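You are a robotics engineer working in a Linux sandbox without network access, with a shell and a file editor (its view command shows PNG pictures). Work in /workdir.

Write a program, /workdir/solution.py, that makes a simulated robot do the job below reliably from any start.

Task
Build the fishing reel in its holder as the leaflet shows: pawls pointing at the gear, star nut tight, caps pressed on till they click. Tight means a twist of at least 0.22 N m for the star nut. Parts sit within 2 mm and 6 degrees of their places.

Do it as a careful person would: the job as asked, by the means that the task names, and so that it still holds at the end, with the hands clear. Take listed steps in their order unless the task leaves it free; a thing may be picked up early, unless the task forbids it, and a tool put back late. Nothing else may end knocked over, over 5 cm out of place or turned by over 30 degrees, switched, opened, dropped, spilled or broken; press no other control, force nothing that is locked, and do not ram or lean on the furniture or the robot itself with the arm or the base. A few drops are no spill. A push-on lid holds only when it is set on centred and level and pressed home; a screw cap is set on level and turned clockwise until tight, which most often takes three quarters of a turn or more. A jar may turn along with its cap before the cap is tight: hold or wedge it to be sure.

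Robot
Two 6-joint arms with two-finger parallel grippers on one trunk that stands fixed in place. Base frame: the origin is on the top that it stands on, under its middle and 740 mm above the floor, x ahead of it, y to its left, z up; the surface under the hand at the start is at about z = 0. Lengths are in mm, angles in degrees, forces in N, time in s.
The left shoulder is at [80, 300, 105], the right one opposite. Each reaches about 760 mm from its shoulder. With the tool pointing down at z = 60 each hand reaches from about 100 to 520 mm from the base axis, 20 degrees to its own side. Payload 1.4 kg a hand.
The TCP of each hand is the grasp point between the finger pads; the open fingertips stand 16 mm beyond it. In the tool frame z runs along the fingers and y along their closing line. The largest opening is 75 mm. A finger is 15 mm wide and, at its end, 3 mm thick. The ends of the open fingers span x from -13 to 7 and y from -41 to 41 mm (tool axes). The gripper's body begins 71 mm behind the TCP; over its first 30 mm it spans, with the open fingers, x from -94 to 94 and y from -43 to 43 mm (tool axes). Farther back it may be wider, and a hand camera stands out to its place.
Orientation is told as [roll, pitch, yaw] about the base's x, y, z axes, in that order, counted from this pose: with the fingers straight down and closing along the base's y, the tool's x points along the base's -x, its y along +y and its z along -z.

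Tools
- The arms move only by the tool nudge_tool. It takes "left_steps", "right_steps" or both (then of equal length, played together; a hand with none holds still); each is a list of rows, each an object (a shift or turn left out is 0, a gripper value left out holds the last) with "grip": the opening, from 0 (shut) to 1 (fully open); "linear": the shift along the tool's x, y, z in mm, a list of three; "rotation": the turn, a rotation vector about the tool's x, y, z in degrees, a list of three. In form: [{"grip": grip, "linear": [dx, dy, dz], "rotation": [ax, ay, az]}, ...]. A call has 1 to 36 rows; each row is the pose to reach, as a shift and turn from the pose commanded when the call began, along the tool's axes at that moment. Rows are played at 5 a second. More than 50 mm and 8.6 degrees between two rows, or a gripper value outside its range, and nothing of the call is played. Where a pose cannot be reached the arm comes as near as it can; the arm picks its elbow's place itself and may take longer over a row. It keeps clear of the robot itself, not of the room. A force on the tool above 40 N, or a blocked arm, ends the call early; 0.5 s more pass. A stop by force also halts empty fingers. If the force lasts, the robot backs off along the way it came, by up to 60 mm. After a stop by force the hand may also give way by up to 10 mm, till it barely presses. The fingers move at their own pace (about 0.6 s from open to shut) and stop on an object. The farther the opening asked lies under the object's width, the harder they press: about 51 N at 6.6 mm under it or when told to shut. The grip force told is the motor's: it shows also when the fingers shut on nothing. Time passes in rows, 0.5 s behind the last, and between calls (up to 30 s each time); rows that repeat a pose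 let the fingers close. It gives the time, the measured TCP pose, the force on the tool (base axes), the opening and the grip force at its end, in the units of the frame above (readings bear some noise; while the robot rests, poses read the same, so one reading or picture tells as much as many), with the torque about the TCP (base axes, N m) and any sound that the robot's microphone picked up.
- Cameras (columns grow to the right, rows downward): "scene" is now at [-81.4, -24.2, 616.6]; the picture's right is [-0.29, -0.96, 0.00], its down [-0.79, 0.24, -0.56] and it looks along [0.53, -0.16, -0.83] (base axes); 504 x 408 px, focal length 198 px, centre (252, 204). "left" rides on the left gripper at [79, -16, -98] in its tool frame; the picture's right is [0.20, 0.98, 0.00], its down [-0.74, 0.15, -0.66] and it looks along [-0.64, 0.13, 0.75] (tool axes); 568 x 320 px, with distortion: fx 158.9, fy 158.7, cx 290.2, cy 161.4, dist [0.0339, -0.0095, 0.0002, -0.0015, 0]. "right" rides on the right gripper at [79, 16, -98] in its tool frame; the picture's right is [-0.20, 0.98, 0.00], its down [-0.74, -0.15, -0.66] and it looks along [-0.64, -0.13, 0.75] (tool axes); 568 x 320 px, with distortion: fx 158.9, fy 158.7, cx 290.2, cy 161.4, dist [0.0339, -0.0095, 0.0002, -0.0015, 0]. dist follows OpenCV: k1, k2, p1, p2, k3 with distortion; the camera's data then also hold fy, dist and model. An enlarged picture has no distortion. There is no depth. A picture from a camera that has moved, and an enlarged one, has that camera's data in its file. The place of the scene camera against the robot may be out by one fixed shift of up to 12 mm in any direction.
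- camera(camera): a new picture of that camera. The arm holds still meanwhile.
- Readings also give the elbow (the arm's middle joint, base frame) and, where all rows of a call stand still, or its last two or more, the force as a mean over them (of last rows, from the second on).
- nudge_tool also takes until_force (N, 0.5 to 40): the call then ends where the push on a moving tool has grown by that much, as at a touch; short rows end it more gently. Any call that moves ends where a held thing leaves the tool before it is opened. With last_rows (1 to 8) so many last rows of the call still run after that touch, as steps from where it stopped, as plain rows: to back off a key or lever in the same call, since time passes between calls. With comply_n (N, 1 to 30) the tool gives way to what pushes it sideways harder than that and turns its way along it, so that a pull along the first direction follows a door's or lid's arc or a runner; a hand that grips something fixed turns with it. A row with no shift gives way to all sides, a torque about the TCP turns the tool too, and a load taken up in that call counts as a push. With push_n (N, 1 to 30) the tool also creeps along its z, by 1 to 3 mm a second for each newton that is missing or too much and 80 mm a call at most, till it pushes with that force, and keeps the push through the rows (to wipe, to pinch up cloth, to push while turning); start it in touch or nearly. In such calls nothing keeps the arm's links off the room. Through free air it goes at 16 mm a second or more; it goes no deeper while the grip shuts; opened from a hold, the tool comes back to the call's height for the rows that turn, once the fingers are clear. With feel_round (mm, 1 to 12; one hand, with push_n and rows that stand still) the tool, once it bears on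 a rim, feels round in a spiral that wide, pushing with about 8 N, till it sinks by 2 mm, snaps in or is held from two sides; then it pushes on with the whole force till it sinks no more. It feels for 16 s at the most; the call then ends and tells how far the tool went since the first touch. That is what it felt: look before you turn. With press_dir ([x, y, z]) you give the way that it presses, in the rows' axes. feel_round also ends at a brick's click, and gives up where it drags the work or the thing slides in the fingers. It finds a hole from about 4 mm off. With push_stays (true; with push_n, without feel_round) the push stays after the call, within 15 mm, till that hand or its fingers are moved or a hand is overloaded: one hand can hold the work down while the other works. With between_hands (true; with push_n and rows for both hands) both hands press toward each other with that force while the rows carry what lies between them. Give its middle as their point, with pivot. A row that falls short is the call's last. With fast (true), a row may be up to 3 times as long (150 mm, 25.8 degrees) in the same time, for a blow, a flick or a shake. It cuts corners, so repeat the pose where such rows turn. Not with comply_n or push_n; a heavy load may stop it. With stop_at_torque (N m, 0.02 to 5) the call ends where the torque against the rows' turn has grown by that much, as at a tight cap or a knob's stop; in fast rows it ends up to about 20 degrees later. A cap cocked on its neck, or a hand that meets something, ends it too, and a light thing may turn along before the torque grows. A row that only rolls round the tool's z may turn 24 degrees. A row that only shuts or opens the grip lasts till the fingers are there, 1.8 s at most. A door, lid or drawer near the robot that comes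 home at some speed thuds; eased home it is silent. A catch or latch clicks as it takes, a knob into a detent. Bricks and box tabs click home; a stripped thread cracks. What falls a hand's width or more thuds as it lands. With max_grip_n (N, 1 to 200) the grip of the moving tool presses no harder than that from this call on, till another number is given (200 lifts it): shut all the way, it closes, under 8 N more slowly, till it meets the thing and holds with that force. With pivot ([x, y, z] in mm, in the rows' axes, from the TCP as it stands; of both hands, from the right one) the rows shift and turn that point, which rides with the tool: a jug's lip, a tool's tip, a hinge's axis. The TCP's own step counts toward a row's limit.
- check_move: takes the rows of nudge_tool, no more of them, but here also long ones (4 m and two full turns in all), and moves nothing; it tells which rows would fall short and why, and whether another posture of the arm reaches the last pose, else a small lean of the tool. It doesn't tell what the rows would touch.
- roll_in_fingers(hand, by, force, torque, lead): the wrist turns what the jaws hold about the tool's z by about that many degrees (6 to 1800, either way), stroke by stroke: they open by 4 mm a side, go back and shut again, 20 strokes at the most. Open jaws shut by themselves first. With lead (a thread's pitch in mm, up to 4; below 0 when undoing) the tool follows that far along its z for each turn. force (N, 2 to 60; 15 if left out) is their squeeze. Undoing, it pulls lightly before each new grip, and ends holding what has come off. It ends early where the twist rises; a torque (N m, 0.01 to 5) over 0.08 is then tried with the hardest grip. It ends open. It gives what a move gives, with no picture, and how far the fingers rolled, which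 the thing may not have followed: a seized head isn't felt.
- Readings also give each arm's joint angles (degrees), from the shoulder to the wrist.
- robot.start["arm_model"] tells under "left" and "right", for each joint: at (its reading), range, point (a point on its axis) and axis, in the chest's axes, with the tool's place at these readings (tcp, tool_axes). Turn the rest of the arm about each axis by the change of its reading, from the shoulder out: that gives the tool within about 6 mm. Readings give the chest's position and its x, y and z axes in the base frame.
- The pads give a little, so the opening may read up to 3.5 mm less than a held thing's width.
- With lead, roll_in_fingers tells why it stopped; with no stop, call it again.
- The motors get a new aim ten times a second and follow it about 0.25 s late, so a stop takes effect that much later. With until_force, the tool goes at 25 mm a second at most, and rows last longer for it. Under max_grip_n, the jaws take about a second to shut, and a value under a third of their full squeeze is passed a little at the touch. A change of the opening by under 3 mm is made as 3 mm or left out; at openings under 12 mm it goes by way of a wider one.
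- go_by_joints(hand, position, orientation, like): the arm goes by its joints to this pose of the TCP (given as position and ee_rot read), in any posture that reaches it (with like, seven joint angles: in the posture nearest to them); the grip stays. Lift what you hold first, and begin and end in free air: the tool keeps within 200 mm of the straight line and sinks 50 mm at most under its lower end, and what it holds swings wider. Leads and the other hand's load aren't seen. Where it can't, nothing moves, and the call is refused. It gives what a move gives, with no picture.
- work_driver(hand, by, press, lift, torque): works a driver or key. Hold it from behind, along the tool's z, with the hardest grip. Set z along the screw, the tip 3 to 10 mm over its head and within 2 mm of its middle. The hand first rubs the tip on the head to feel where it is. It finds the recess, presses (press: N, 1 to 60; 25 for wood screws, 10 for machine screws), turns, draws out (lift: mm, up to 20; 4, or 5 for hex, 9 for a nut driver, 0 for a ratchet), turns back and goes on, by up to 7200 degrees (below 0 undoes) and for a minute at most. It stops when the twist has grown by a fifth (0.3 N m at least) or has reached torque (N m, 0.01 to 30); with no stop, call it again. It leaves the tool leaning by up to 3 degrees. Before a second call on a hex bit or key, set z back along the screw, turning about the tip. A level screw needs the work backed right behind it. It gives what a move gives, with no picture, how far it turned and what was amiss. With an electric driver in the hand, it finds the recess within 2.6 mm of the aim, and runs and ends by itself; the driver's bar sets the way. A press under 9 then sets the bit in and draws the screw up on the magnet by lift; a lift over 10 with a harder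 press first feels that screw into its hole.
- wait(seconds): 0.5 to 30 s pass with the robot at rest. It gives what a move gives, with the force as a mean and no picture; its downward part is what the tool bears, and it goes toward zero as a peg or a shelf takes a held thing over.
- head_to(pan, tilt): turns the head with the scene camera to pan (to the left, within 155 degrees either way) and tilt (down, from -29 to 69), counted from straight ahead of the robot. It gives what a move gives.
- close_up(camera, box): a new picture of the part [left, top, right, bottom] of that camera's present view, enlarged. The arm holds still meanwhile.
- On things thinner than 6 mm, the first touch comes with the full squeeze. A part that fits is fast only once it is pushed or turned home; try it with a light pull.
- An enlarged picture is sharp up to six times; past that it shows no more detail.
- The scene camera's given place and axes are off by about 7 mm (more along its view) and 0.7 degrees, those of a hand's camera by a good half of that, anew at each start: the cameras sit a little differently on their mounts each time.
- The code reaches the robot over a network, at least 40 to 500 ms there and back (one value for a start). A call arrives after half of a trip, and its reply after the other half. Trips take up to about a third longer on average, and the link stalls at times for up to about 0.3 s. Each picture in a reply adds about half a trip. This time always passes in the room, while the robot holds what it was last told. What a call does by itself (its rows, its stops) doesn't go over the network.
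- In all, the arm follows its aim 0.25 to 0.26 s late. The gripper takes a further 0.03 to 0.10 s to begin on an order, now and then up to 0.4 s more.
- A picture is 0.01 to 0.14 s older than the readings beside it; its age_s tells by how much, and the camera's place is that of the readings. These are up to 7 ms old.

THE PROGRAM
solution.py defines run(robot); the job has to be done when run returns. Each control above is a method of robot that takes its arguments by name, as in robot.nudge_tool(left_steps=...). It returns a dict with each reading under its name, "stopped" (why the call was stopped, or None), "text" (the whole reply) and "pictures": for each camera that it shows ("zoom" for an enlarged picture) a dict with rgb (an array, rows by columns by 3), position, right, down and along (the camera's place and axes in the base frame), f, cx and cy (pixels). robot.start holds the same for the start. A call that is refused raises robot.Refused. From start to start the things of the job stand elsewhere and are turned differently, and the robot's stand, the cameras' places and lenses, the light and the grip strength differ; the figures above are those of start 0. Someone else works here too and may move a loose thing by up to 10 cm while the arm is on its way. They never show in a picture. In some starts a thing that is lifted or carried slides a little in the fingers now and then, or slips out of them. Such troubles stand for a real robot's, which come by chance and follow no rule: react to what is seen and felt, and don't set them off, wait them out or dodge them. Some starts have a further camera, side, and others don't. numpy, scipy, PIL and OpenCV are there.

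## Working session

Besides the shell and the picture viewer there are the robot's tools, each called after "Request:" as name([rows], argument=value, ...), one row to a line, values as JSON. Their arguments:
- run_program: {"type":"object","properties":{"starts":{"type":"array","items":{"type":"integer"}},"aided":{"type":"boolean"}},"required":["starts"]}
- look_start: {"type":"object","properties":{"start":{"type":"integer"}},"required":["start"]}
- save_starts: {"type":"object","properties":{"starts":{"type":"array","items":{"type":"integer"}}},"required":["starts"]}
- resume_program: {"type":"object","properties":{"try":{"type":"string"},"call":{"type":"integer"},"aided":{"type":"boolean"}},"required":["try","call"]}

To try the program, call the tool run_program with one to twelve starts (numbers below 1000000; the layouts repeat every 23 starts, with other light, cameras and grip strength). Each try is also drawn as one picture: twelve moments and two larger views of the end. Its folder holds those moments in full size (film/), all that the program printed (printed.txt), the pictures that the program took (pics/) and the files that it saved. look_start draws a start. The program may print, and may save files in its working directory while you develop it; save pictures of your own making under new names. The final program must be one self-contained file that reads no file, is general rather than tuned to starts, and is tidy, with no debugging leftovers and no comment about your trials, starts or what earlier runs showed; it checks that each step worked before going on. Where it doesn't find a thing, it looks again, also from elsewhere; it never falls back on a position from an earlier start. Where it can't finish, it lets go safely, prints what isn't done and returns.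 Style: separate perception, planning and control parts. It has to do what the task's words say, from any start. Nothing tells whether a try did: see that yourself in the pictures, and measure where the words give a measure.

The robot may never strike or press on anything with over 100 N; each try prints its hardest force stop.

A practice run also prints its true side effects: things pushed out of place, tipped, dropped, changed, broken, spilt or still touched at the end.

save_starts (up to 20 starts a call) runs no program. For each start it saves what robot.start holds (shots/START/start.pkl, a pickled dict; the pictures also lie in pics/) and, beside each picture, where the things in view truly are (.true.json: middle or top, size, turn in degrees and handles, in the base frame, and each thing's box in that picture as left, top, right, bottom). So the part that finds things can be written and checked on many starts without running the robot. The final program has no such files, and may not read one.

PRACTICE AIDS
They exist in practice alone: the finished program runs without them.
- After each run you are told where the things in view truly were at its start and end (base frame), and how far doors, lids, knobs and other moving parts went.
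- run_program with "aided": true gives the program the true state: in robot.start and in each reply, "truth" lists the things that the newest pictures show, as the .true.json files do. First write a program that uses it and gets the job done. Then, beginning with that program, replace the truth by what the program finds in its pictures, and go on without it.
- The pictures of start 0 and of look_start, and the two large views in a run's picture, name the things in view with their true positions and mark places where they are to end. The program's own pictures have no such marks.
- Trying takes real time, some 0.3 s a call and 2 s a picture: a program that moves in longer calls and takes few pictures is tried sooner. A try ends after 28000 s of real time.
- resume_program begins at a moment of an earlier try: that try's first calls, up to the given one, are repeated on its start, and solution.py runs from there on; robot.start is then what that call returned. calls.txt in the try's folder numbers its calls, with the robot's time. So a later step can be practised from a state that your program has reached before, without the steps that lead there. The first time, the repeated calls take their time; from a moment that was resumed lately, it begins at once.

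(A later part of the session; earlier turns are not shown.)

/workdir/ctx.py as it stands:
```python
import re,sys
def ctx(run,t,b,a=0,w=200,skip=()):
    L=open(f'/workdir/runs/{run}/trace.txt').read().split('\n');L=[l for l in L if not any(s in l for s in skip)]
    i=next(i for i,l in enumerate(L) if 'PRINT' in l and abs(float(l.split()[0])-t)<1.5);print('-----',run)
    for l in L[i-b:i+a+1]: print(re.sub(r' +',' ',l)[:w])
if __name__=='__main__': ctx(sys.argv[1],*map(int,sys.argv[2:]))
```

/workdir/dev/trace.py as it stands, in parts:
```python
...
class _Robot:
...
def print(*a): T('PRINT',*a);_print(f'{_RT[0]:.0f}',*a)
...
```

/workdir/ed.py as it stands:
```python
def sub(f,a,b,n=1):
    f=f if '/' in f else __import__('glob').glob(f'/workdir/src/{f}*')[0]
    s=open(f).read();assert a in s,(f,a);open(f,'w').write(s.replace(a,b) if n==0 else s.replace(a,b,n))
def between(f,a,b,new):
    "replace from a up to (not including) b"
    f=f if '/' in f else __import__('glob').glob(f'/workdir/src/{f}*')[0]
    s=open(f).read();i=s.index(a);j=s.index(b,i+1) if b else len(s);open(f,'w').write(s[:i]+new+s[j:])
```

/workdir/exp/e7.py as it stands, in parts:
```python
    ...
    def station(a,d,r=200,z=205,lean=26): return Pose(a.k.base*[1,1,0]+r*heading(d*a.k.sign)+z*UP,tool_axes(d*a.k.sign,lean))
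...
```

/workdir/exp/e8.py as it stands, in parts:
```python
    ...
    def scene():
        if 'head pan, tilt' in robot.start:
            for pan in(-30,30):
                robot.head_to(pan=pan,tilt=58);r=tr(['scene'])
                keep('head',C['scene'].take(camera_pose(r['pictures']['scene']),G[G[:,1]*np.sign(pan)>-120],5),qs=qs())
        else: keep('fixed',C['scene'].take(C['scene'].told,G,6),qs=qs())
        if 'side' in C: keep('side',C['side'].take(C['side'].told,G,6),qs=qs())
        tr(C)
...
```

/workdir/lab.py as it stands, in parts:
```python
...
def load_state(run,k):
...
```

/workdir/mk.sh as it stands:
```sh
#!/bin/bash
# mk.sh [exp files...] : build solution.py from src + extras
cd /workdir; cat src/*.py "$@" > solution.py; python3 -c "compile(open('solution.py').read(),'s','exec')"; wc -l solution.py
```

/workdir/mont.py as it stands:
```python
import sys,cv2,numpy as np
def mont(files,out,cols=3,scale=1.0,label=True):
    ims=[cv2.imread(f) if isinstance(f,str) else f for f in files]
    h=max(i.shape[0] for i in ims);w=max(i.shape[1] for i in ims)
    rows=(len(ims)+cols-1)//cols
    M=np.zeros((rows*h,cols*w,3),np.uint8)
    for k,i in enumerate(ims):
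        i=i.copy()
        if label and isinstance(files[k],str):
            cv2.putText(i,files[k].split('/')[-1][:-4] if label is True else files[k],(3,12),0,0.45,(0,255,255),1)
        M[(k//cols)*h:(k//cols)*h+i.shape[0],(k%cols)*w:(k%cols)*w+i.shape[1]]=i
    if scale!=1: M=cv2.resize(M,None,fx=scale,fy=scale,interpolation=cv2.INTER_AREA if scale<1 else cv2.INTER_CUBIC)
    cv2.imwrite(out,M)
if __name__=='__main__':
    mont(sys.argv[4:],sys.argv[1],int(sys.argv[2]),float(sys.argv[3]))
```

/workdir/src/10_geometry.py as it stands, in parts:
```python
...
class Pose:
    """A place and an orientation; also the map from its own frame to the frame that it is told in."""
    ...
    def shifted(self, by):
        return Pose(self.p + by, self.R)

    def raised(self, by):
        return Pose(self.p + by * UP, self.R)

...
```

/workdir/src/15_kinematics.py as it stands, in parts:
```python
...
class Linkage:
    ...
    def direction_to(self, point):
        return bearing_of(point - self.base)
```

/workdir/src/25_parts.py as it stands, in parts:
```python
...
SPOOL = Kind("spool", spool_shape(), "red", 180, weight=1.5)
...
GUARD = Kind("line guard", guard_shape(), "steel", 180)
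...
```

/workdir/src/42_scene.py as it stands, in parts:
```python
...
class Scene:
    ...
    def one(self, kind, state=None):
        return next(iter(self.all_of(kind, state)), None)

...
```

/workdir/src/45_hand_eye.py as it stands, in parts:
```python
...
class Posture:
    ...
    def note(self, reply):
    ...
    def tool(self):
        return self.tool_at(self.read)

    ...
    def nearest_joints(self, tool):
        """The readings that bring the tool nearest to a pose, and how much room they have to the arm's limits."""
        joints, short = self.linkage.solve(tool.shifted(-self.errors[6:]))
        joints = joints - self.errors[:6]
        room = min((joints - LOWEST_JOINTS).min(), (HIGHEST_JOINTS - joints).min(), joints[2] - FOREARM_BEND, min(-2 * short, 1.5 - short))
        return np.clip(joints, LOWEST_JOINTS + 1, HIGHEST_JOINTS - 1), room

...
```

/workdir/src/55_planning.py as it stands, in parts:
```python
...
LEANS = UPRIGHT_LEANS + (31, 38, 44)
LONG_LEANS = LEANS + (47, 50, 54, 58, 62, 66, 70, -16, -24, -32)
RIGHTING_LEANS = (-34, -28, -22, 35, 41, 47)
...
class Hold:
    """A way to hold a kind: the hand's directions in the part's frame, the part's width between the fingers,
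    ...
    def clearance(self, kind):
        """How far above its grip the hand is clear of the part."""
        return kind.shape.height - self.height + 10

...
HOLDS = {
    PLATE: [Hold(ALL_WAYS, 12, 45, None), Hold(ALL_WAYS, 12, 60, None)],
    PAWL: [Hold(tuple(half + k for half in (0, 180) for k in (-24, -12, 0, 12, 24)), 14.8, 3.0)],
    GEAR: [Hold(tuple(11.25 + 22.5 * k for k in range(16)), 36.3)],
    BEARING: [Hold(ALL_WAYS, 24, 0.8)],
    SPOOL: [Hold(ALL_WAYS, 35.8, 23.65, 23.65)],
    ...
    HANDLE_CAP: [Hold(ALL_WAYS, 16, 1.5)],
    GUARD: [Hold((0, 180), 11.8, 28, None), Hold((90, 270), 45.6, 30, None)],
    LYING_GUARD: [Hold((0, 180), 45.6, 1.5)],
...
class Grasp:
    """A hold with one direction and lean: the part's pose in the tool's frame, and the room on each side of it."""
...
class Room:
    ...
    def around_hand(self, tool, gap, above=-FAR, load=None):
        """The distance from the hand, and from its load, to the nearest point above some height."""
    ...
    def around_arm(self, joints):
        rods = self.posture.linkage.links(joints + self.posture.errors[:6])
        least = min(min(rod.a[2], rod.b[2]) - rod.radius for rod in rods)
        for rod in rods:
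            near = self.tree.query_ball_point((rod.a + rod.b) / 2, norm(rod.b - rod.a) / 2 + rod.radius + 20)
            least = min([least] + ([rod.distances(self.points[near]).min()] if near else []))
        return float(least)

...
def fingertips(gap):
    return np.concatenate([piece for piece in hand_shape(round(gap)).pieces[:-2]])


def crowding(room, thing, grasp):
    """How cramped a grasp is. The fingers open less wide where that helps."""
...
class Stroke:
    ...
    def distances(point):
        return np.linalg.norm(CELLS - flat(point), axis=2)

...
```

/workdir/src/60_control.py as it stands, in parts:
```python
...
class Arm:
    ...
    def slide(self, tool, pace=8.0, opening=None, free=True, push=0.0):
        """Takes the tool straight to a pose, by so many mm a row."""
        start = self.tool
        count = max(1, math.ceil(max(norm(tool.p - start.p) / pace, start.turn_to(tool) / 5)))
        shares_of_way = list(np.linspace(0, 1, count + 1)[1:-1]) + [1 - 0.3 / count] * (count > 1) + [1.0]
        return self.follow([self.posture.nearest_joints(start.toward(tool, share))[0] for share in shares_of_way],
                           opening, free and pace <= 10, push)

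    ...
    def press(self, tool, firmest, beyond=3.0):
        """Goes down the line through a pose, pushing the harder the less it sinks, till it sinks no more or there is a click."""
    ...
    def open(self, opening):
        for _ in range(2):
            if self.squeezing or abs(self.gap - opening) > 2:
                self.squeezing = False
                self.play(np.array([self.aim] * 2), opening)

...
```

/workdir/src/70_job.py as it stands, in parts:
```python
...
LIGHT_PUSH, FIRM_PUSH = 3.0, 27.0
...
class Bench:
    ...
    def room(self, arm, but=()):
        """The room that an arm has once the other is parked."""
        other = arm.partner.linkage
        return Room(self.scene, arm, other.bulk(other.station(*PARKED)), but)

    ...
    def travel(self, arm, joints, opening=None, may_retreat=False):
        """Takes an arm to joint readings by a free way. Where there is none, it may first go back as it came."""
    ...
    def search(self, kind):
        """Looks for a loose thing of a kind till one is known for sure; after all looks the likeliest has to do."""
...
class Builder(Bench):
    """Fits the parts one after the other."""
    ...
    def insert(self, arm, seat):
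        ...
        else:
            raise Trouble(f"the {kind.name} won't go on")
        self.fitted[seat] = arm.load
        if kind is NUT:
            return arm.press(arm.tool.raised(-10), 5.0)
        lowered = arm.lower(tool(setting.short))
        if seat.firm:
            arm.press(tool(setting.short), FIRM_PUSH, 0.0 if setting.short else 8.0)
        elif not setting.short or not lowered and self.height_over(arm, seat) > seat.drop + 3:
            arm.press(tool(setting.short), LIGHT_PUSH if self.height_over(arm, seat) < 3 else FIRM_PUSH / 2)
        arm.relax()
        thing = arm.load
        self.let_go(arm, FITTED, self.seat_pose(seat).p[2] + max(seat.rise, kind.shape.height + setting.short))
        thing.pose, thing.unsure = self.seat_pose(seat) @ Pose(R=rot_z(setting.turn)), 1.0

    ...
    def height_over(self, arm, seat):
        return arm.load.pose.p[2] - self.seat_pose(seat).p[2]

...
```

```bash
cd /workdir && python3 - <<'EOF'
from ed import *
sub('70','''        elif not setting.short or not lowered and self.height_over(arm, seat) > seat.drop + 3:
            arm.press(tool(setting.short), LIGHT_PUSH if self.height_over(arm, seat) < 3 else FIRM_PUSH / 2)
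''','''        elif not lowered and self.height_over(arm, seat) > 3 + (setting.short and seat.drop):
            arm.press(tool(setting.short), FIRM_PUSH / 2)
        elif not setting.short and kind is not SPOOL:  # a push on the spool would jolt the pawls
            arm.press(tool(0), LIGHT_PUSH)
''')
EOF
sed -n '/==== FIT 16/,$p' runs/043_start148/trace.txt | grep -v -E "slide|TEXT stops" | sed -E 's/\[ +/[/g; s/ +/ /g; s/\. / /g; s/\.\]/]/g; s/\.0,/,/g; s/\.0\)/)/g' | cut -c1-170 | head -70
```

```text
1430.6 ==== FIT 16 line guard call 1226 cpu 184
1430.6 plan line guard None
1430.6 travel left [[336, 189, 134], [264, 218, 134], [277, 333, 165], [659, 391, 164]]
1442.0 follow #502 line guard ok 0.72 333 tool [-0 -0.5 -1.6] [-0.1 0.2 -0 ] thing [-0.8 0.4] -0.60
1442.0 round #503 ['line guard 0.68 [742.5 404.3]'] err [-0.4 0.5 -0.9 -2 1 -0.2 -14.2 -10.6 1.1]
1443.5 plan line guard None
1443.5 DRAG line guard r 690 ('lean', 58, 'q', array([5, 69, 39, 15, 1, 88]), 'style', (27.956844853991463, 90), 'len', 45)
1443.5 DRAG blocker of line guard None
1443.5 DRAG line guard r 980 None
1443.5 DRAG blocker of line guard None
1443.5 plan line guard None
1446.0 travel left [[658, 391, 165]]
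1447.3 follow #504 line guard ok 0.70 333 tool [0.1 0.5 -0.4] [0 0 0] thing [-0.2 -1.4] -0.30
1447.3 round #505 ['line guard 0.68 [742.3 403 ]'] err [-0.4 0.5 -0.8 -2 1.1 -0.2 -14.1 -10.5 1.3]
1448.8 plan line guard None
1448.8 DRAG line guard r 690 ('lean', 58, 'q', array([5, 68, 40, 15, 1, 88]), 'style', (27.956844853991463, 90), 'len', 45)
1448.8 DRAG blocker of line guard None
1448.8 DRAG line guard r 979 None
1448.8 DRAG blocker of line guard None
1448.8 PRINT Once more: the line guard can't be brought to its place
1451.3 travel left [[658, 390, 145]]
1452.5 round #506 ['line guard 0.58 [743.8 400.6]'] err [-0.4 0.5 -0.8 -2 1.1 -0.2 -14.1 -10.5 1.3]
1452.5 plan line guard None
1452.5 travel left [[659, 388, 165]]
1456.0 follow #507 line guard ok 0.70 341 tool [0.6 -0.5 -0.2] [-0.1 -0 -0 ] thing [-1.9 2 ] 0.30
1456.0 round #508 ['line guard 0.58 [741.9 402.6]'] err [-0.4 0.5 -0.8 -2.1 1 -0.3 -13.7 -10.5 1.2]
1457.5 plan line guard None
1457.5 DRAG line guard r 689 ('lean', 58, 'q', array([5, 68, 40, 15, 2, 88]), 'style', (27.956844853991463, 90), 'len', 45)
1457.5 DRAG blocker of line guard None
1457.5 DRAG line guard r 979 None
1457.5 DRAG blocker of line guard None
1457.5 plan line guard None
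1460.0 travel left [[657, 389, 165]]
1461.2 follow #509 line guard ok 0.71 332 tool [0.2 -0.6 -0.2] [-0.1 0.1 -0 ] thing [-0.6 1.6] 0.20
1461.2 round #510 ['line guard 0.58 [741.3 404.2]'] err [-0.5 0.5 -0.8 -2 0.9 -0.3 -13.4 -10.6 1.3]
1462.7 plan line guard None
1462.7 DRAG line guard r 689 ('lean', 56, 'q', array([5, 70, 35, 20, 1, 88]), 'style', (27.956844853991463, 90), 'len', 45)
1462.7 DRAG blocker of line guard None
1462.7 DRAG line guard r 979 None
1462.7 DRAG blocker of line guard None
1462.7 PRINT Once more: the line guard can't be brought to its place
1465.2 travel left [[657, 391, 145]]
1466.6 round #511 ['line guard 0.60 [743.2 402 ]'] err [-0.5 0.5 -0.8 -2 0.9 -0.3 -13.4 -10.6 1.3]
1466.6 plan line guard None
1466.6 travel left [[659, 389, 164]]
1470.2 follow #512 line guard ok 0.71 342 tool [0.4 0.1 0 ] [-0 -0 0] thing [-1.2 -0.4] 0.10
1470.2 round #513 ['line guard 0.60 [742.1 401.5]'] err [-0.5 0.5 -0.8 -2.1 0.9 -0.4 -13.2 -10.5 1.4]
1471.7 plan line guard None
1471.7 DRAG line guard r 689 ('lean', 54, 'q', array([11, 69, 35, 23, 6, -95]), 'style', (27.956844853991463, 90), 'len', 45)
1471.7 DRAG blocker of line guard None
1471.7 DRAG line guard r 978 None
1471.7 DRAG blocker of line guard None
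1471.7 plan line guard None
1474.2 travel left [[658, 389, 164]]
1475.4 follow #514 line guard ok 0.72 333 tool [-0.3 0.5 -0.1] [0 0.1 0.1] thing [0.5 -1.4] -0.00
1475.4 round #515 ['line guard 0.60 [742.6 400.1]'] err [-0.4 0.5 -0.7 -2 1 -0.4 -13.2 -10.3 1.6]
1476.9 plan line guard None
1476.9 DRAG line guard r 689 ('lean', 54, 'q', array([11, 69, 34, 23, 6, -95]), 'style', (27.956844853991463, 90), 'len', 45)
1476.9 DRAG blocker of line guard None
1476.9 DRAG line guard r 977 None
1476.9 DRAG blocker of line guard None
1476.9 PRINT Once more: the line guard can't be brought to its place
1479.4 travel left [[658, 387, 144]]
1480.6 round #516 ['line guard 0.60 [743.7 399.8]'] err [-0.4 0.5 -0.7 -2 1 -0.4 -13.2 -10.3 1.6]
1480.6 plan line guard None
1480.6 travel left [[659, 387, 165]]
1484.3 follow #517 line guard ok 0.71 343 tool [0.5 -0.3 0.4] [-0.1 -0.1 -0 ] thing [-1.6 1.3] 0.10
1484.3 round #518 ['line guard 0.60 [742 401.1]'] err [-0.5 0.5 -0.7 -2.1 0.9 -0.4 -12.9 -10.3 1.8]
1485.8 plan line guard None
1485.8 PICK left line guard [742 401.1 0 ] r 689 way -15 lean 58 spare 6.00
```

```bash
cd /workdir && ./mk.sh dev/trace.py && grep -n "def load_state" -A22 lab.py; head -12 lab.py; cat src/15_kinematics.py
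```

```text
3469 solution.py
97:def load_state(run,k):
98-    st=pickle.load(open(glob.glob(f'/workdir/runs/{run}/state{k}.pkl')[0],'rb'));b=Builder(FakeRobot());K=allkinds()
99-    for nm,p,R,state,m,u in st['things']:
100-        t=Thing(K[nm],Pose(p,R),{K[a]:v for a,v in m.items()},u);t.state=state;b.scene.things.append(t)
101-    b.scene.bare,b.scene.foreign,b.scene.searched=st['maps'];b.scene.map_clutter()
102-    for a,x in zip(b.arms,st['arms']):
103-        a.aim,a.trail,a.posture.errors,a.posture.covariance=x[:4];a.posture.read=a.aim.copy();a.eye.mount=Pose(*x[4:6])
104-    return b
import glob,pickle,sys,time,json,os
for _f in sorted(glob.glob('/workdir/src/*.py')):
    if _f.split('/')[-1][:2]<os.environ.get('UPTO','99'): exec(compile(open(_f).read(),_f,'exec'))
from mont import mont
np.set_printoptions(precision=2,suppress=True,linewidth=160)
def draw(view,shape,pose,others=(),gain=1.0,up=1,im=None,col=(0,255,255),spacing=5):
    if im is None:
        im=(255*(view.rgb[:,:,::-1]/255.)**(1/gain)).astype('u1').copy()
        if up!=1: im=cv2.resize(im,None,fx=up,fy=up,interpolation=cv2.INTER_CUBIC)
    for u,v in view.outline(shape,pose,spacing,others)[1]:
        cv2.circle(im,(int(((u+.5)*up-.5)*16),int(((v+.5)*up-.5)*16)),8,col,-1,cv2.LINE_AA,4)
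    return im

# ======================================================================================================
# Geometry: the arm's kinematics
# ======================================================================================================

SIDES = ("left", "right")
SHOULDER_OUT, UPPER_ARM, FOREARM, FOREARM_BEND, WRIST_LINK = 20.0, 264.0, 252.24, 13.76, 74.0
WRIST_TO_TCP = np.array([44.0, 0.0, 166.4])
LOWEST_JOINTS = np.array([-148.0, -88.0, 2.0, -88.0, -88.0, -118.0])
HIGHEST_JOINTS = np.array([148.0, 118.0, 175.0, 88.0, 88.0, 118.0])


def tool_axes(direction, lean=0.0, roll=0.0):
    """Fingers down with the camera looking along a compass direction, then leant that way, then rolled."""
    return rot_z(direction) @ rot_y(-lean) @ rot_z(roll) @ TOOL_DOWN


class Linkage:
    """One arm. Its joints: turn, shoulder, elbow, wrist pitch, wrist swing, wrist roll."""

    def __init__(self, side):
        self.side = side
        self.sign = 1 if side == "left" else -1
        self.base = np.array([60.0, 300.0 * self.sign, 105.0])

    def chain(self, q):
        """The shoulder, elbow, pitch and wrist points, and the tool's pose."""
        turn = rot_z(q[0])
        shoulder = self.base + SHOULDER_OUT * turn[:, 0]
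        elbow = shoulder + UPPER_ARM * turn @ rot_y(q[1])[:, 2]
        pitch = elbow + FOREARM * turn @ rot_y(q[1] + q[2] - FOREARM_BEND)[:, 2]
        link = turn @ rot_y(q[1] + q[2] + q[3])
        wrist = pitch + WRIST_LINK * link[:, 2]
        axes = link @ rot_x(-q[4]) @ rot_z(q[5])
        return shoulder, elbow, pitch, wrist, Pose(wrist + axes @ WRIST_TO_TCP, axes)

    def links(self, q):
        """The arm from the shoulder to the back of the hand, as rods."""
        shoulder, elbow, pitch, wrist, tool = self.chain(q)
        bend = elbow + 60 * rot_z(q[0]) @ rot_y(q[1] + q[2] - 90)[:, 2]
        return [Capsule(shoulder, elbow, 44), Capsule(elbow, bend, 50), Capsule(bend, pitch, 38),
                Capsule(pitch, wrist, 44), Capsule(wrist, wrist + 40 * tool.axis, 46)]

    def bulk(self, q):
        """The whole arm, from its foot to its fingertips, as rods."""
        tool = self.tool(q)
        hand = [Capsule(tool((-50, 0, -85)), tool((70, 0, -100)), 52), Capsule(tool((0, 0, -50)), tool.p, 42)]
        return [Capsule(flat(self.base), self.base, 42)] + self.links(q) + hand

    def station(self, direction, reach, height, lean):
        """Joint angles for a pose that is told from the arm's foot, and mirrored for the right arm."""
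        direction *= self.sign
        return self.solve(Pose(flat(self.base) + reach * heading(direction) + height * UP, tool_axes(direction, lean)))[0]

    def tool(self, q):
        return self.chain(q)[4]

    def solve(self, pose):
        """Joint angles for a pose, and by how much the arm is too short for it."""
        wrist = pose.p - pose.R @ WRIST_TO_TCP - self.base
        turn = bearing_of(wrist)
        axes = rot_z(-turn) @ pose.R
        swing = math.degrees(math.asin(np.clip(axes[1, 2], -1, 1)))
        slope = math.degrees(math.atan2(axes[0, 2], axes[2, 2])) % 360
        link = rot_y(slope)
        roll = bearing_of(rot_x(swing) @ link.T @ axes[:, 0])
        out = math.hypot(wrist[0], wrist[1]) - SHOULDER_OUT - WRIST_LINK * link[0, 2]
        up = wrist[2] - WRIST_LINK * link[2, 2]
        span = math.hypot(out, up)
        bend = math.acos(np.clip((span ** 2 - UPPER_ARM ** 2 - FOREARM ** 2) / (2 * UPPER_ARM * FOREARM), -1, 1))
        shoulder = math.degrees(math.atan2(out, up)
                                - math.atan2(FOREARM * math.sin(bend), UPPER_ARM + FOREARM * math.cos(bend)))
        elbow = math.degrees(bend) + FOREARM_BEND
        return np.array([turn, shoulder, elbow, slope - shoulder - elbow, swing, roll]), span - UPPER_ARM - FOREARM

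    def twist(self, q, point):
        """The shift (mm) of a point on the tool, and the tool's turn, for a degree of each joint."""
        shoulder, elbow, pitch, wrist, tool = self.chain(q)
        across = heading(q[0] + 90)
        swing = -rot_z(q[0]) @ rot_y(q[1] + q[2] + q[3])[:, 0]
        axes = np.array([UP, across, across, across, swing, tool.axis])
        points = np.array([self.base, shoulder, elbow, pitch, wrist, wrist])
        return np.vstack([np.radians(np.cross(axes, point - points).T), axes.T])

    def reach_to(self, point):
        return norm(flat(point - self.base))

    def direction_to(self, point):
        return bearing_of(point - self.base)
```

```bash
cd /workdir && cat > m20.py <<'EOF'
from lab import *
b=load_state('043_start148',16);arm=b.arms[0];t=b.scene.one(GUARD);print(t.pose.p,t.pose.yaw,arm.linkage.direction_to(t.pose.p),arm.posture.errors)
t.pose=Pose((742.5,404,0),t.pose.R);room=b.room(arm)
for hold in HOLDS[GUARD]:
  for way in hold.ways:
    for lean in (38,44,47,50,54,58,62,66,70,74,78):
        tool=t.pose@hold.tool(way,lean);q,r=arm.posture.nearest_joints(tool);q2,r2=arm.posture.nearest_joints(tool.raised(hold.clearance(GUARD)))
        if r>-20: print(hold.width,way,lean,q.astype(int),round(r,1),round(r2,1),round(t.kind.shape.distances(hold.tool(way,lean)(fingertips(hold.width+2))).min(),1),crowding(room,t,Grasp(hold,way,lean)),room.around_hand(tool,hold.width+12),room.around_arm(q))
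EOF
python3 m20.py; grep -l "PICK left line guard" runs/0[2-4]*_start{10,33,56,79,102,125,148}/trace.txt 2>/dev/null | xargs grep -H -E "PICK left line guard|guard can't"
```

```text
[743.29 403.91   0.  ] 83.65735628093707 8.646794948728028 [ -0.4    0.42  -0.88  -2.14   1.07  -0.14 -14.51 -10.75   1.46]
45.6 270 58 [ 13  71  27  27 -17  10] 4.6 -2.8 1.6 0.0 6.665505502205605 61.0
45.6 270 62 [ 13  64  43  13 -18   9] 18.0 14.0 1.6 inf -2.732017109555464 61.0
45.6 270 66 [ 13  61  53   2 -18   8] 30.4 26.9 1.7 inf -12.094655943486856 61.0
45.6 270 70 [ 13  60  60  -6 -19   7] 41.5 38.6 1.9 inf -21.953295353735967 61.0
45.6 270 74 [ 14  59  65 -15 -20   5] 51.2 48.9 1.9 inf -31.97955787729535 61.0
45.6 270 78 [ 14  59  69 -23 -20   4] 55.7 54.9 2.1 inf -41.703862225039856 61.0
runs/030_start10/trace.txt:1772.3 PICK left line guard [743.2 409.6   0. ] r 691 way -15 lean 58 spare 6.00
runs/030_start10/trace.txt:1779.0 PICK left line guard [742.9 409.4   0. ] r 691 way -15 lean 58 spare 6.00
runs/030_start10/trace.txt:1785.7 PICK left line guard [742.9 409.    0. ] r 691 way -15 lean 58 spare 6.00
runs/030_start10/trace.txt:1792.4 PICK left line guard [742.5 409.3   0. ] r 691 way -14 lean 58 spare 6.00
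runs/030_start10/trace.txt:1813.0 PRINT Once more: the line guard can't be set down
runs/037_start10/trace.txt: 206.7 PICK left line guard [743.8 411.7   0. ] r 692 way -16 lean 58 spare 6.00
runs/037_start10/trace.txt: 255.5 PICK left line guard [410.1 501.6   0. ] r 403 way 58 lean 10 spare 6.00
runs/037_start10/trace.txt: 346.5 PICK left line guard [446.9 496.4   0. ] r 433 way 19 lean 10 spare 6.00
runs/043_start148/trace.txt:1448.8 PRINT Once more: the line guard can't be brought to its place
runs/043_start148/trace.txt:1462.7 PRINT Once more: the line guard can't be brought to its place
runs/043_start148/trace.txt:1476.9 PRINT Once more: the line guard can't be brought to its place
runs/043_start148/trace.txt:1485.8 PICK left line guard [742.  401.1   0. ] r 689 way -15 lean 58 spare 6.00
runs/043_start148/trace.txt:1527.5 PICK left line guard [430.9 386.7   0. ] r 380 way -15 lean 10 spare 6.00
```

```bash
cd /workdir && python3 - <<'EOF'
from ed import *
sub('55','LEANS + (47, 50, 54, 58, 62, 66, 70, -16, -24, -32)','LEANS + (47, *range(50, 71, 2), -16, -24, -32)')
sub('55','Hold((90, 270), 45.6, 30, None)]','Hold((90, 270), 45.6, 30, None), Hold((90, 270), 45.6, 33, None)]')
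EOF
grep -E "PRINT|==== FIT|PICK|STAND|SET_DOWN|DRAG" runs/043_start168/trace.txt | sed -E 's/\[ +/[/g; s/ +/ /g' | cut -c1-140
```

```text
 89.1 ==== FIT 0 back plate call 93 cpu 55
 96.7 PICK left back plate [788.1 316.5 0. ] r 728 way 11 lean 70 spare 6.00
 110.5 SET_DOWN left [430. 420. 0.]
 130.5 PICK left back plate [431.9 419. 0. ] r 390 way 11 lean 10 spare 6.00
 165.5 ==== FIT 1 pawl call 158 cpu 63
 174.1 PICK left pawl [593.1 295.2 0. ] r 533 way 12 lean 17 spare 6.00
 185.0 PRINT Once more: the pawl has to be taken anew
 186.6 SET_DOWN left [440. 350. 0.]
 201.6 PICK left pawl [440.3 348.6 0. ] r 383 way -10 lean 17 spare 6.00
 231.9 ==== FIT 2 pawl call 232 cpu 71
 244.5 DRAG pawl r 694 ('lean', 48, 'q', array([30, 68, 37, 22, -3, -84]), 'style', (18.2, 90), 'len', 45)
 265.3 DRAG pawl r 663 ('lean', 42, 'q', array([30, 65, 41, 28, -3, -84]), 'style', (18.2, 90), 'len', 43)
 287.2 PICK left pawl [620.3 563.2 0. ] r 619 way 42 lean 47 spare 6.00
 304.1 PRINT Once more: the pawl isn't between the fingers
 310.2 DRAG pawl r 619 ('lean', 40, 'q', array([30, 52, 61, 24, -3, -84]), 'style', (18.2, 90), 'len', 45)
 334.3 PICK left pawl [577.5 540.4 0. ] r 570 way 39 lean 38 spare 6.00
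 350.8 PRINT Once more: the pawl isn't between the fingers
 356.6 PICK left pawl [584.2 570.3 0. ] r 589 way 27 lean 38 spare 6.00
 370.7 SET_DOWN left [410. 340. 0.]
 387.7 PICK left pawl [413.4 341.4 0. ] r 355 way 26 lean 10 spare 6.00
 426.6 ==== FIT 3 gear call 402 cpu 88
 433.6 DRAG gear r 661 ('lean', 40, 'q', array([14, 67, 36, 34, -3, -84]), 'style', (19.85, 90), 'len', 41)
 460.7 PICK left gear [666.9 409.4 0. ] r 616 way 2 lean 38 spare 6.00
 471.5 SET_DOWN left [390. 350. 0.]
 487.1 PICK left gear [393.5 349.7 0. ] r 337 way 3 lean 10 spare 6.00
 528.0 ==== FIT 4 bearing call 487 cpu 99
 538.4 PICK left bearing [533.9 222.2 0. ] r 480 way 9 lean 10 spare 6.00
 627.6 ==== FIT 1 pawl call 573 cpu 106
 627.6 ==== FIT 2 pawl call 576 cpu 108
 627.6 ==== FIT 5 spool call 579 cpu 109
 640.4 PICK left spool [170.9 189.2 0. ] r 156 way -63 lean 10 spare 6.00
 690.2 ==== FIT 6 bearing call 649 cpu 115
 701.5 PICK left bearing [467.8 189.1 0. ] r 422 way 60 lean 10 spare 6.00
 789.3 ==== FIT 7 cork washer call 733 cpu 125
 798.2 PICK left cork washer [193.3 -19.5 15. ] r 346 way 9 lean 10 spare 6.00
 829.8 ==== FIT 8 pressure plate call 775 cpu 131
 838.3 PICK left pressure plate [165.6 -101.8 0. ] r 415 way 15 lean 10 spare 6.00
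 881.3 ==== FIT 9 sleeve call 827 cpu 136
 891.5 PICK left sleeve [85.2 -38.4 0. ] r 339 way -19 lean 10 spare 6.00
 929.0 ==== FIT 10 star nut call 880 cpu 140
 938.9 PICK left star nut [222.5 -229.1 0. ] r 553 way 12 lean 24 spare 6.00
1278.8 ==== FIT 11 spindle cap call 1118 cpu 172
1302.0 PICK right spindle cap [86.1 -193.2 0. ] r 109 way -30 lean -16 spare 6.00
1313.5 PRINT Once more: the arm was stopped on its way
1341.0 PICK right spindle cap [86.2 -192.4 0. ] r 110 way -31 lean -24 spare 6.00
1357.0 PRINT Once more: the arm was stopped on its way
1376.9 DRAG spindle cap r 492 None
1376.9 DRAG spindle cap r 492 None
1376.9 DRAG blocker of spindle cap None
1376.9 PICK right spindle cap [86.3 -192. 0. ] r 111 way -16 lean -32 spare 6.00
1396.1 PRINT Once more: no free way for the arm
1427.8 PICK right spindle cap [86.4 -191.6 0. ] r 111 way -31 lean -32 spare 6.00
1439.1 PRINT Once more: the arm was stopped on its way
1460.0 DRAG spindle cap r 492 None
1460.0 DRAG spindle cap r 492 None
1460.0 DRAG blocker of spindle cap None
1460.0 PICK right spindle cap [86.3 -191.3 0. ] r 111 way -46 lean -8 spare 6.00
1479.2 PRINT Once more: no free way for the arm
1512.3 DRAG spindle cap r 112 ('lean', 42, 'q', array([83, 15, 125, 78, -20, 67]), 'style', (-3, 90), 'len', 45)
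1533.4 DRAG spindle cap r 124 ('lean', 40, 'q', array([85, 13, 125, 78, -21, 63]), 'style', (12.500000000000002, 90), 'len', 32)
1562.4 PICK left spindle cap [63. -146.6 0. ] r 446 way -14 lean 24 spare 6.00
1612.5 ==== FIT 12 handle call 1761 cpu 221
1622.1 PICK left handle [314.7 -14.1 0. ] r 404 way 6 lean 10 spare 6.00
1668.8 ==== FIT 13 handle call 1815 cpu 230
1676.5 PICK left handle [321.9 297. 0. ] r 261 way 0 lean 17 spare 6.00
1711.6 ==== FIT 14 handle cap call 1865 cpu 237
1722.5 PICK left handle cap [512.6 146.5 0. ] r 477 way -11 lean 10 spare 6.00
1755.7 ==== FIT 15 handle cap call 1910 cpu 243
1763.7 PICK left handle cap [615.8 233.7 0. ] r 559 way 6 lean 24 spare 6.00
1803.6 ==== FIT 16 line guard call 1960 cpu 249
1811.6 PICK left line guard [415.3 262.4 0. ] r 357 way -80 lean 17 spare 6.00
1853.7 PRINT The reel is built.
```

```bash
cd /workdir && python3 ctx.py 043_start168 304 30 4 150; python3 ctx.py 043_start168 351 26 6 150; python3 ctx.py 043_start168 1313 8 0 260;  python3 ctx.py 043_start168 1357 6 0 260
```

```text
----- 043_start168
 269.9 slide [ -3.8 -1.2 -10.1] miss [0.4 0.2 1.3] 0.10 F [ 1.7 1.6 -0.6] tip z 16.63
 269.9 follow #80 pawl ok 0.69 106 tool [ 0.1 -0.5 0.6] [ 0. -0. -0.1] thing [0. 0.7] 0.30
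 271.4 slide [-0.4 1. -8.9] miss [-3.4 0. -9.8] 1.00 F [-3.5 -1.5 0.7] tip z -1.30
 272.7 slide [ 3.2 -0.1 9.6] miss [ 1.9 -0.6 9.2] 0.60 F [-1.3 -2. 0. ] tip z 17.38
 272.7 TRUTH check pawl (673.0, 583.0, 9.0) -87.00 tilt 37
 274.5 slide [ -1.8 0.7 -16.1] miss [ -1.6 1.4 -10.6] 0.30 F [0.1 0.1 3.3] tip z -9.30 push 3.00
 274.5 TRUTH check pawl (632.0, 562.0, 5.0) -89.00
 277.3 slide [-38.3 -20.2 10.6] miss [ -2. 0.2 -10.1] 1.10 F [2.8 2.5 2. ] tip z -8.57 push 3.00
 277.3 TRUTH check pawl (629.0, 560.0, 5.0) -89.00
 278.8 slide [ 0. 0. 20.] miss [-2.1 -2. -7.2] 1.00 F [ 0. -0.6 -1.1] tip z 4.41
 278.8 follow #81 pawl ok 0.68 83 tool [ 0.7 -0. 1.6] [ 0.1 -0.2 -0. ] thing [-18.8 -7.8] 3.70
 278.8 plan pawl None
 278.8 travel left [[628, 567, 70], [588, 549, 79]]
 285.7 follow #82 pawl ok 0.68 64 tool [-0.4 1.2 1.2] [0.2 0.1 0.1] thing [ 0.3 -1.3] 0.80
 285.7 round #83 ['pawl 0.58 [620.3 563.2]'] err [-0. 0.7 -0.6 3.3 0.5 -1.7 1.7 -1.8 3.3]
 287.2 plan pawl None
 287.2 PICK left pawl [620.3 563.2 0. ] r 619 way 42 lean 47 spare 6.00
 287.2 travel left [[617, 554, 34]]
 291.6 follow #84 pawl ok 0.60 99 tool [ 0.1 -0.1 -2.7] [-0.2 0.1 -0.2] thing [0.7 1.4] 0.00
 292.8 slide [-0. 1.3 -5.1] miss [-1.2 -0.4 -2.5] 0.70 F [-0.1 1. 0.7] tip z 10.39
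 292.8 follow #85 pawl FAIL 0.89 112 tool [0. 0. 0.] [0. 0. 0.] thing [0. 0.] 0.00
 292.8 follow #86 pawl ok ASTRAY 0.90 89 tool [ 0.5 1.3 -10.7] [ 0.4 -1.1 0.5] thing [0.1 0. ] 0.30
 294.3 slide [ 0.8 -1. 13.2] miss [-0.3 1. -1.3] 0.20 F [-1.9 -0.1 -0.1] tip z 11.62
 295.4 slide [ 0.3 -1. -4.6] miss [ -3.5 -0.7 -14.1] 1.40 F [-4.1 -1.2 -1.6] tip z -7.28
 296.8 slide [3.2 0.7 4.4] miss [-0.9 -1.3 -2.7] 0.80 F [3.9 0.9 0.8] tip z -5.34
 297.9 slide [0.8 1.3 0.6] miss [-2.8 0.9 -3.7] 0.70 F [7.2 1.9 1.6] tip z -8.31
 298.9 slide [ 2.6 -0.9 1.6] miss [-1.1 -0.7 -1.5] 0.40 F [-0.5 -0.9 0.1] tip z -8.07
 300.2 slide [ 1. 0.7 11. ] miss [-0.1 0.3 -0.6] 0.20 F [-4.8 -1.5 -0.9] tip z 2.34
 301.6 closed 0.00 41.90
 304.1 slide [ 0. 0. 16.] miss [0.4 0.5 3.4] 0.50 F [-4.3 -1.4 0. ] tip z 20.88
 304.1 PRINT Once more: the pawl isn't between the fingers
 304.1 plan pawl None
 305.9 travel left [[589, 549, 79]]
 308.8 follow #87 pawl ok 0.79 57 tool [2.5 0. 3.9] [ 0.3 -1.4 -0.5] thing [-1.3 -0.1] -3.90
 308.8 round #88 ['pawl 0.58 [619.8 564.4]'] err [ 0. 1. -0.6 0.9 -0.1 -1.8 -3.8 -3.1 -7.4]
----- 043_start168
 321.7 slide [-1.2 0.3 -7.2] miss [-6.5 -1.8 -8.1] 2.20 F [2.7 1.6 0.6] tip z -6.21 push 3.00
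 321.7 TRUTH check pawl (588.0, 539.0, 5.0) -91.00
 324.2 slide [-34.6 -17.6 7.7] miss [ -4. -1.6 -10.9] 1.60 F [2.8 2.3 1.1] tip z -9.07 push 3.00
 324.2 TRUTH check pawl (585.0, 537.0, 5.0) -91.00
 325.8 slide [ 0. 0. 20.] miss [-1. -0.1 -3.8] 0.90 F [-0.6 -0.2 -1. ] tip z 7.28
 325.8 follow #91 pawl ok 0.70 85 tool [ 0.5 -0.2 1.5] [ 0.1 -0.1 -0. ] thing [-20. -10.6] -1.80
 325.8 plan pawl None
 325.8 travel left [[585, 546, 69], [544, 526, 79]]
 332.9 follow #92 pawl ok 0.67 63 tool [-1.4 0.6 0.5] [-0.1 0.7 0.1] thing [ 0.9 -1. ] 0.10
 332.9 round #93 ['pawl 0.58 [577.5 540.4]'] err [-0. 1. -0.6 1.2 0.1 -1.5 -5.1 -3. -2. ]
 334.3 plan pawl None
 334.3 PICK left pawl [577.5 540.4 0. ] r 570 way 39 lean 38 spare 6.00
 334.3 travel left [[574, 533, 35]]
 338.6 follow #94 pawl ok 0.71 111 tool [0.2 0.3 2.4] [ 0.2 -0.2 0.3] thing [-0.7 -1.9] -0.90
 339.6 slide [-1.7 -2.9 -6.6] miss [-3. -0.4 -7.8] 1.10 F [2.2 0.4 0.6] tip z 11.06
 341.0 slide [2.8 0.3 7.7] miss [3.7 0.2 2.5] 0.70 F [-1.1 -0.1 -1.3] tip z 21.37
 342.4 slide [-3.5 -0.2 -8.5] miss [-0.1 -0. 0.3] 0.10 F [ 3.2 0.1 -0.7] tip z 13.33
 342.4 follow #95 pawl ok 0.73 94 tool [-0.1 -1.1 -0.7] [-0.1 0. -0.1] thing [-0. 0.6] -0.10
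 343.5 slide [ 0.2 1.7 -5.6] miss [-1.2 0.9 -1.5] 0.10 F [1. 0.1 0.9] tip z 5.52
 345.0 slide [ 1.2 -0.9 -8. ] miss [ 0.3 -1. 3. ] 0.10 F [0.6 0.8 1.2] tip z 0.52
 345.0 felt 0.52
 346.0 slide [-0.5 0.4 2.9] miss [-1.3 0.2 -0.4] 0.20 F [-3.6 -1.5 -1.4] tip z 2.58
 346.9 slide [ 1.3 -0.2 0.4] miss [0.9 0.3 2.9] 0.20 F [-4.5 -1.1 0.6] tip z 5.85
 346.9 TRUTH check pawl (587.0, 562.0, 5.0) -100.00
 348.3 closed 0.00 41.50
 350.8 slide [ 0. 0. 16.] miss [1.9 0.3 6.7] 0.60 F [ 0.6 -0.4 -0.9] tip z 30.28
 350.8 PRINT Once more: the pawl isn't between the fingers
 350.8 plan pawl None
 352.2 travel left [[544, 524, 79]]
 354.8 follow #96 pawl FAIL 0.35 62 tool [0. 0. 0.] [0. 0. 0.] thing [0. 0.] 0.00
 354.8 round #97 ['pawl 0.66 [584.2 570.3]'] err [-0.1 0.9 -0.6 1.2 0.2 -1.7 -5. -3.5 -1.7]
 356.6 plan pawl None
 356.6 PICK left pawl [584.2 570.3 0. ] r 589 way 27 lean 38 spare 6.00
----- 043_start168
1283.3 travel left [[73, 80, 81], [88, -146, 81]]
1291.0 follow #389 spindle cap ok 0.82 43 tool [ 0.6 5.3 -2.8] [ 0.8 0.1 -0. ] thing [ -4.1 -12.3] -0.00
1291.0 round #390 ['spindle cap 0.78 [ 86.1 -193.2]'] err [ 0.2 0.8 -0.3 2.5 0.9 -2.7 3.9 0.1 1.5]
1291.0 travel left [[11, 587, 211]]
1302.0 plan spindle cap None
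1302.0 PICK right spindle cap [ 86.1 -193.2 0. ] r 109 way -30 lean -16 spare 6.00
1302.0 travel right [[129, -116, 187], [88, -190, 40]]
1312.7 TEXT right hand out of reach, approached as far as the arm can: row 35 (row 35: the arm would meet the robot's body; short by 6.0 mm and 1.0 degrees)
1313.5 PRINT Once more: the arm was stopped on its way
----- 043_start168
1331.5 round #392 ['spindle cap 0.78 [ 86.2 -192.4]'] err [ 0.2 0.9 -0.3 2.3 0.9 -2.6 3.4 -0.4 1.5]
1331.5 travel left [[10, 587, 211]]
1341.0 plan spindle cap None
1341.0 PICK right spindle cap [ 86.2 -192.4 0. ] r 110 way -31 lean -24 spare 6.00
1341.0 travel right [[19, -516, 215], [140, -144, 208], [102, -167, 120], [89, -188, 40]]
1356.2 TEXT right hand out of reach, approached as far as the arm can: row 12 (row 12: the arm would meet the robot's body; short by 10.0 mm and 1.0 degrees)
1357.0 PRINT Once more: the arm was stopped on its way
```

```bash
cd /workdir && sed -n 262,268p runs/043_start168/calls.txt | cut -c1-400; cat > m21.py <<'EOF'
import re,glob,numpy as np
for f in sorted(glob.glob('runs/04[1-3]_start*/trace.txt')):
    r=None;B={}
    for l in open(f):
        m=re.search(r'(PICK|DRAG) .* r (\d+)',l)
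        if m and 'None' not in l: r=int(m[2]);n=0
        if 'held #' in l or 'FIT' in l: r=None
        m=re.search(r'slide \[(.*?)\] miss \[(.*?)\].*tip z (\S+)$',l)
        if m and r:
            d,e=(np.array(x.split(),float) for x in m.groups()[:2])
            if float(m[3])-e[2]>3 and abs(d[2])>3: B.setdefault(0 if r<450 else 1 if r<560 else 2,[]).append(e[2]*np.sign(d[2]))
    print(f[5:-10],*['%2d %5.1f ±%4.1f |'%(len(B[k]),np.mean(B[k]),np.std(B[k])) if k in B else ' '*15+'|' for k in range(3)])
EOF
python3 m21.py
```

```text
262 274.5 s nudge_tool
263 277.3 s nudge_tool
264 278.8 s nudge_tool
265 278.9 s close_up
266 279.2 s check_move
267 279.4 s check_move
268 284.4 s nudge_tool
041_start101 32   0.0 ± 1.8 | 16   0.2 ± 2.1 | 38  -0.4 ± 6.5 |
041_start103 35  -0.3 ± 1.5 | 19  -0.1 ± 3.1 | 19  -0.2 ± 5.2 |
041_start105 34  -0.2 ± 1.1 | 16  -0.7 ± 2.1 |  3  -0.1 ± 2.3 |
041_start108 30  -0.4 ± 1.2 | 14  -0.1 ± 2.1 | 15   0.4 ± 3.4 |
041_start122 31  -0.2 ± 1.2 | 11   0.2 ± 2.8 | 26  -0.4 ± 4.7 |
041_start128 34  -0.1 ± 1.4 | 22   0.2 ± 3.0 |  3   2.6 ± 1.7 |
041_start145 36  -0.0 ± 1.9 | 16  -1.0 ± 3.2 | 22  -0.6 ± 2.9 |
041_start92 30  -0.3 ± 1.5 | 12  -1.2 ± 0.9 | 39  -1.8 ± 3.3 |
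041_start94 33  -0.3 ± 1.3 | 20  -0.6 ± 2.3 |  4  -1.9 ± 1.0 |
041_start95 21  -0.1 ± 1.3 |  9   0.7 ± 2.8 |                |
041_start97 30   0.1 ± 1.2 | 16  -0.9 ± 2.1 | 16   0.2 ± 3.1 |
041_start99 46  -0.5 ± 1.3 | 20   0.2 ± 2.7 | 23  -0.9 ± 5.7 |
042_start116 44  -0.6 ± 1.1 |  5  -2.1 ± 1.5 |                |
042_start119 17   0.1 ± 1.9 |  4   1.7 ± 2.9 |  8  -5.7 ± 9.6 |
042_start121 32  -0.0 ± 1.2 | 10  -0.4 ± 1.6 |                |
042_start123 40  -0.1 ± 1.3 |  5  -0.9 ± 1.5 |  4  -2.7 ± 3.0 |
042_start124 27  -0.4 ± 1.5 | 17  -0.2 ± 2.8 | 24  -0.6 ± 3.2 |
042_start126 30  -0.6 ± 1.3 | 20   0.4 ± 2.4 | 18  -0.4 ± 4.3 |
042_start127 26  -0.0 ± 1.5 | 19  -0.7 ± 1.9 | 46   0.5 ± 4.1 |
042_start129 38  -0.1 ± 1.4 | 10   0.6 ± 2.2 | 26  -1.7 ± 3.0 |
042_start132 42  -0.5 ± 1.6 |  7  -2.3 ± 1.2 | 37  -0.4 ± 2.2 |
042_start136 42  -0.2 ± 1.3 | 11  -0.4 ± 1.7 |                |
042_start137 34  -0.1 ± 1.2 | 33  -0.3 ± 2.2 |                |
043_start138 28  -0.2 ± 1.4 | 10  -1.1 ± 1.6 | 36  -1.3 ± 2.6 |
043_start141 33   0.2 ± 1.5 | 21   0.3 ± 2.2 |                |
043_start142                |                |                |
043_start143 29  -0.1 ± 1.5 | 16  -0.5 ± 1.7 | 12  -0.8 ± 4.1 |
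043_start148 33  -0.2 ± 1.1 | 12   0.2 ± 2.6 | 20  -1.1 ± 3.2 |
043_start151 36  -0.2 ± 1.1 | 18   0.8 ± 2.7 |  4   2.3 ± 0.9 |
043_start153                |                |                |
043_start154 31  -0.4 ± 1.3 | 12  -0.1 ± 2.1 | 13   1.3 ± 3.4 |
043_start156 25  -0.1 ± 1.3 | 17   0.7 ± 2.4 | 39  -1.9 ± 4.7 |
043_start157 27  -0.4 ± 1.0 | 13  -0.4 ± 1.1 |  5   0.4 ± 2.9 |
043_start168 40  -0.3 ± 1.3 | 15   0.3 ± 3.7 | 36   0.6 ± 5.2 |
```

```bash
cd /workdir && ls exp && cat > exp/far.py <<'EOF'
def run(robot):
    b=Builder(_Robot(robot));arm=b.arms[0];L=[]
    op=arm.play
    def play(aims,*a,**k):
        r0=arm.posture.read.copy();r=op(aims,*a,**k);L.append((r0,np.array(aims),arm.posture.read.copy(),arm.reply['left_joint angles'],arm.trail.copy(),arm.reply['left_position'],arm.reply['left_ee_rot']));return r
    arm.play=play
    arm.travel([arm.linkage.station(20,300,220,20)])
    rng=np.random.default_rng(0)
    for reach,lean in ((350,10),(620,47),(660,42)):
        q=arm.linkage.station(35,reach,120 if reach<650 else 110,lean);print(q);arm.travel([q]);t=arm.tool
        for k in range(30):
            arm.slide(t.shifted([rng.normal()*1.5,rng.normal()*1.5,rng.uniform(-10,10)]))
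            if k%10==9:
                r0=arm.posture.read.copy();arm.note(robot.wait(seconds=1.5));print('wait',arm.posture.read-r0)
    pickle.dump(L,open('far.pkl','wb'))
EOF
./mk.sh dev/trace.py exp/far.py; sort -n v/l0.txt v/l1.txt | sed 's/ d0//g' | cut -c1-200 | tail -n +16
```

```text
body.py
drop.py
e1.py
e10.py
e11.py
e12.py
e13.py
e2.py
e3.py
e4.py
e5.py
e6.py
e7.py
e8.py
e9.py
far.py
foot.py
foot2.py
grid.py
inject.py
probe.py
survey.py
tip.py
3484 solution.py
 9 101 | h | 0.84  553 -114 -139 | 0.84  551 -114 -139 | 0.71  358  166 | 0.49  293  385 | 0.71  166   74
 9 124 | F | 0.77  539 -120 -139 | 0.77  543 -116 -139 | 0.65  352  164 | 0.69  288  384 | 0.60  163   74
10  10 | h | 0.89  590  -19 -132 | 0.89  591  -19 -132 | 0.61  357  237 | 0.62  292  395 | 0.67  197  113
10 148 | F | 0.92  581  -31 -132 | 0.92  580  -32 -132 | 0.58  353  231 | 0.61  288  390 | 0.58  195  111
11 126 | h | 0.88  598  -64 -134 | 0.88  597  -65 -134 | 0.68  358  166 | 0.67  271  338 | 0.75  124  106
12  58 | F | 0.86  562   -5 -134 | 0.86  562   -5 -134 | 0.64  354  235 | 0.60  644  416 | 0.61  148  109
12 127 | h | 0.86  570   -4 -134 | 0.86  570   -4 -134 | 0.64  358  237 | 0.65  645  416 | 0.73  150  110
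13  59 | F | 0.91  600  -99 -136 | 0.91  599 -100 -135 | 0.64  356  160 | 0.60  483  305 | 0.61  233  262
13 151 | h | 0.91  601  -83 -135 | 0.91  602  -83 -135 | 0.67  358  166 | 0.60  484  311 | 0.66  235  265
14 129 | F | 0.81  623   73  -45 | 0.81  622   72  -45 | 0.37  400 -207 | 0.66  288  -51 | 0.72  246 -410
15  84 | h | 0.87  654  -28  -44 | 0.90  652  -28  -44 | 0.66  402 -209 | 0.62  262  -51 | 0.62  345 -383
16  85 | F | 0.85  580  -36 -136 | 0.89  581  -34 -136 | 0.63  358  229 | 0.65  515  386 | 0.54  240  129
17 132 | h | 0.84  634   30  -45 | 0.87  635   29  -45 | 0.66  402 -209 | 0.62  267  -93 | 0.62  342 -381 d1
19 157 | h | 0.90  595   23 -139 | 0.90  595   22 -139 | 0.66  357  237 | None | 0.71  179  169
```

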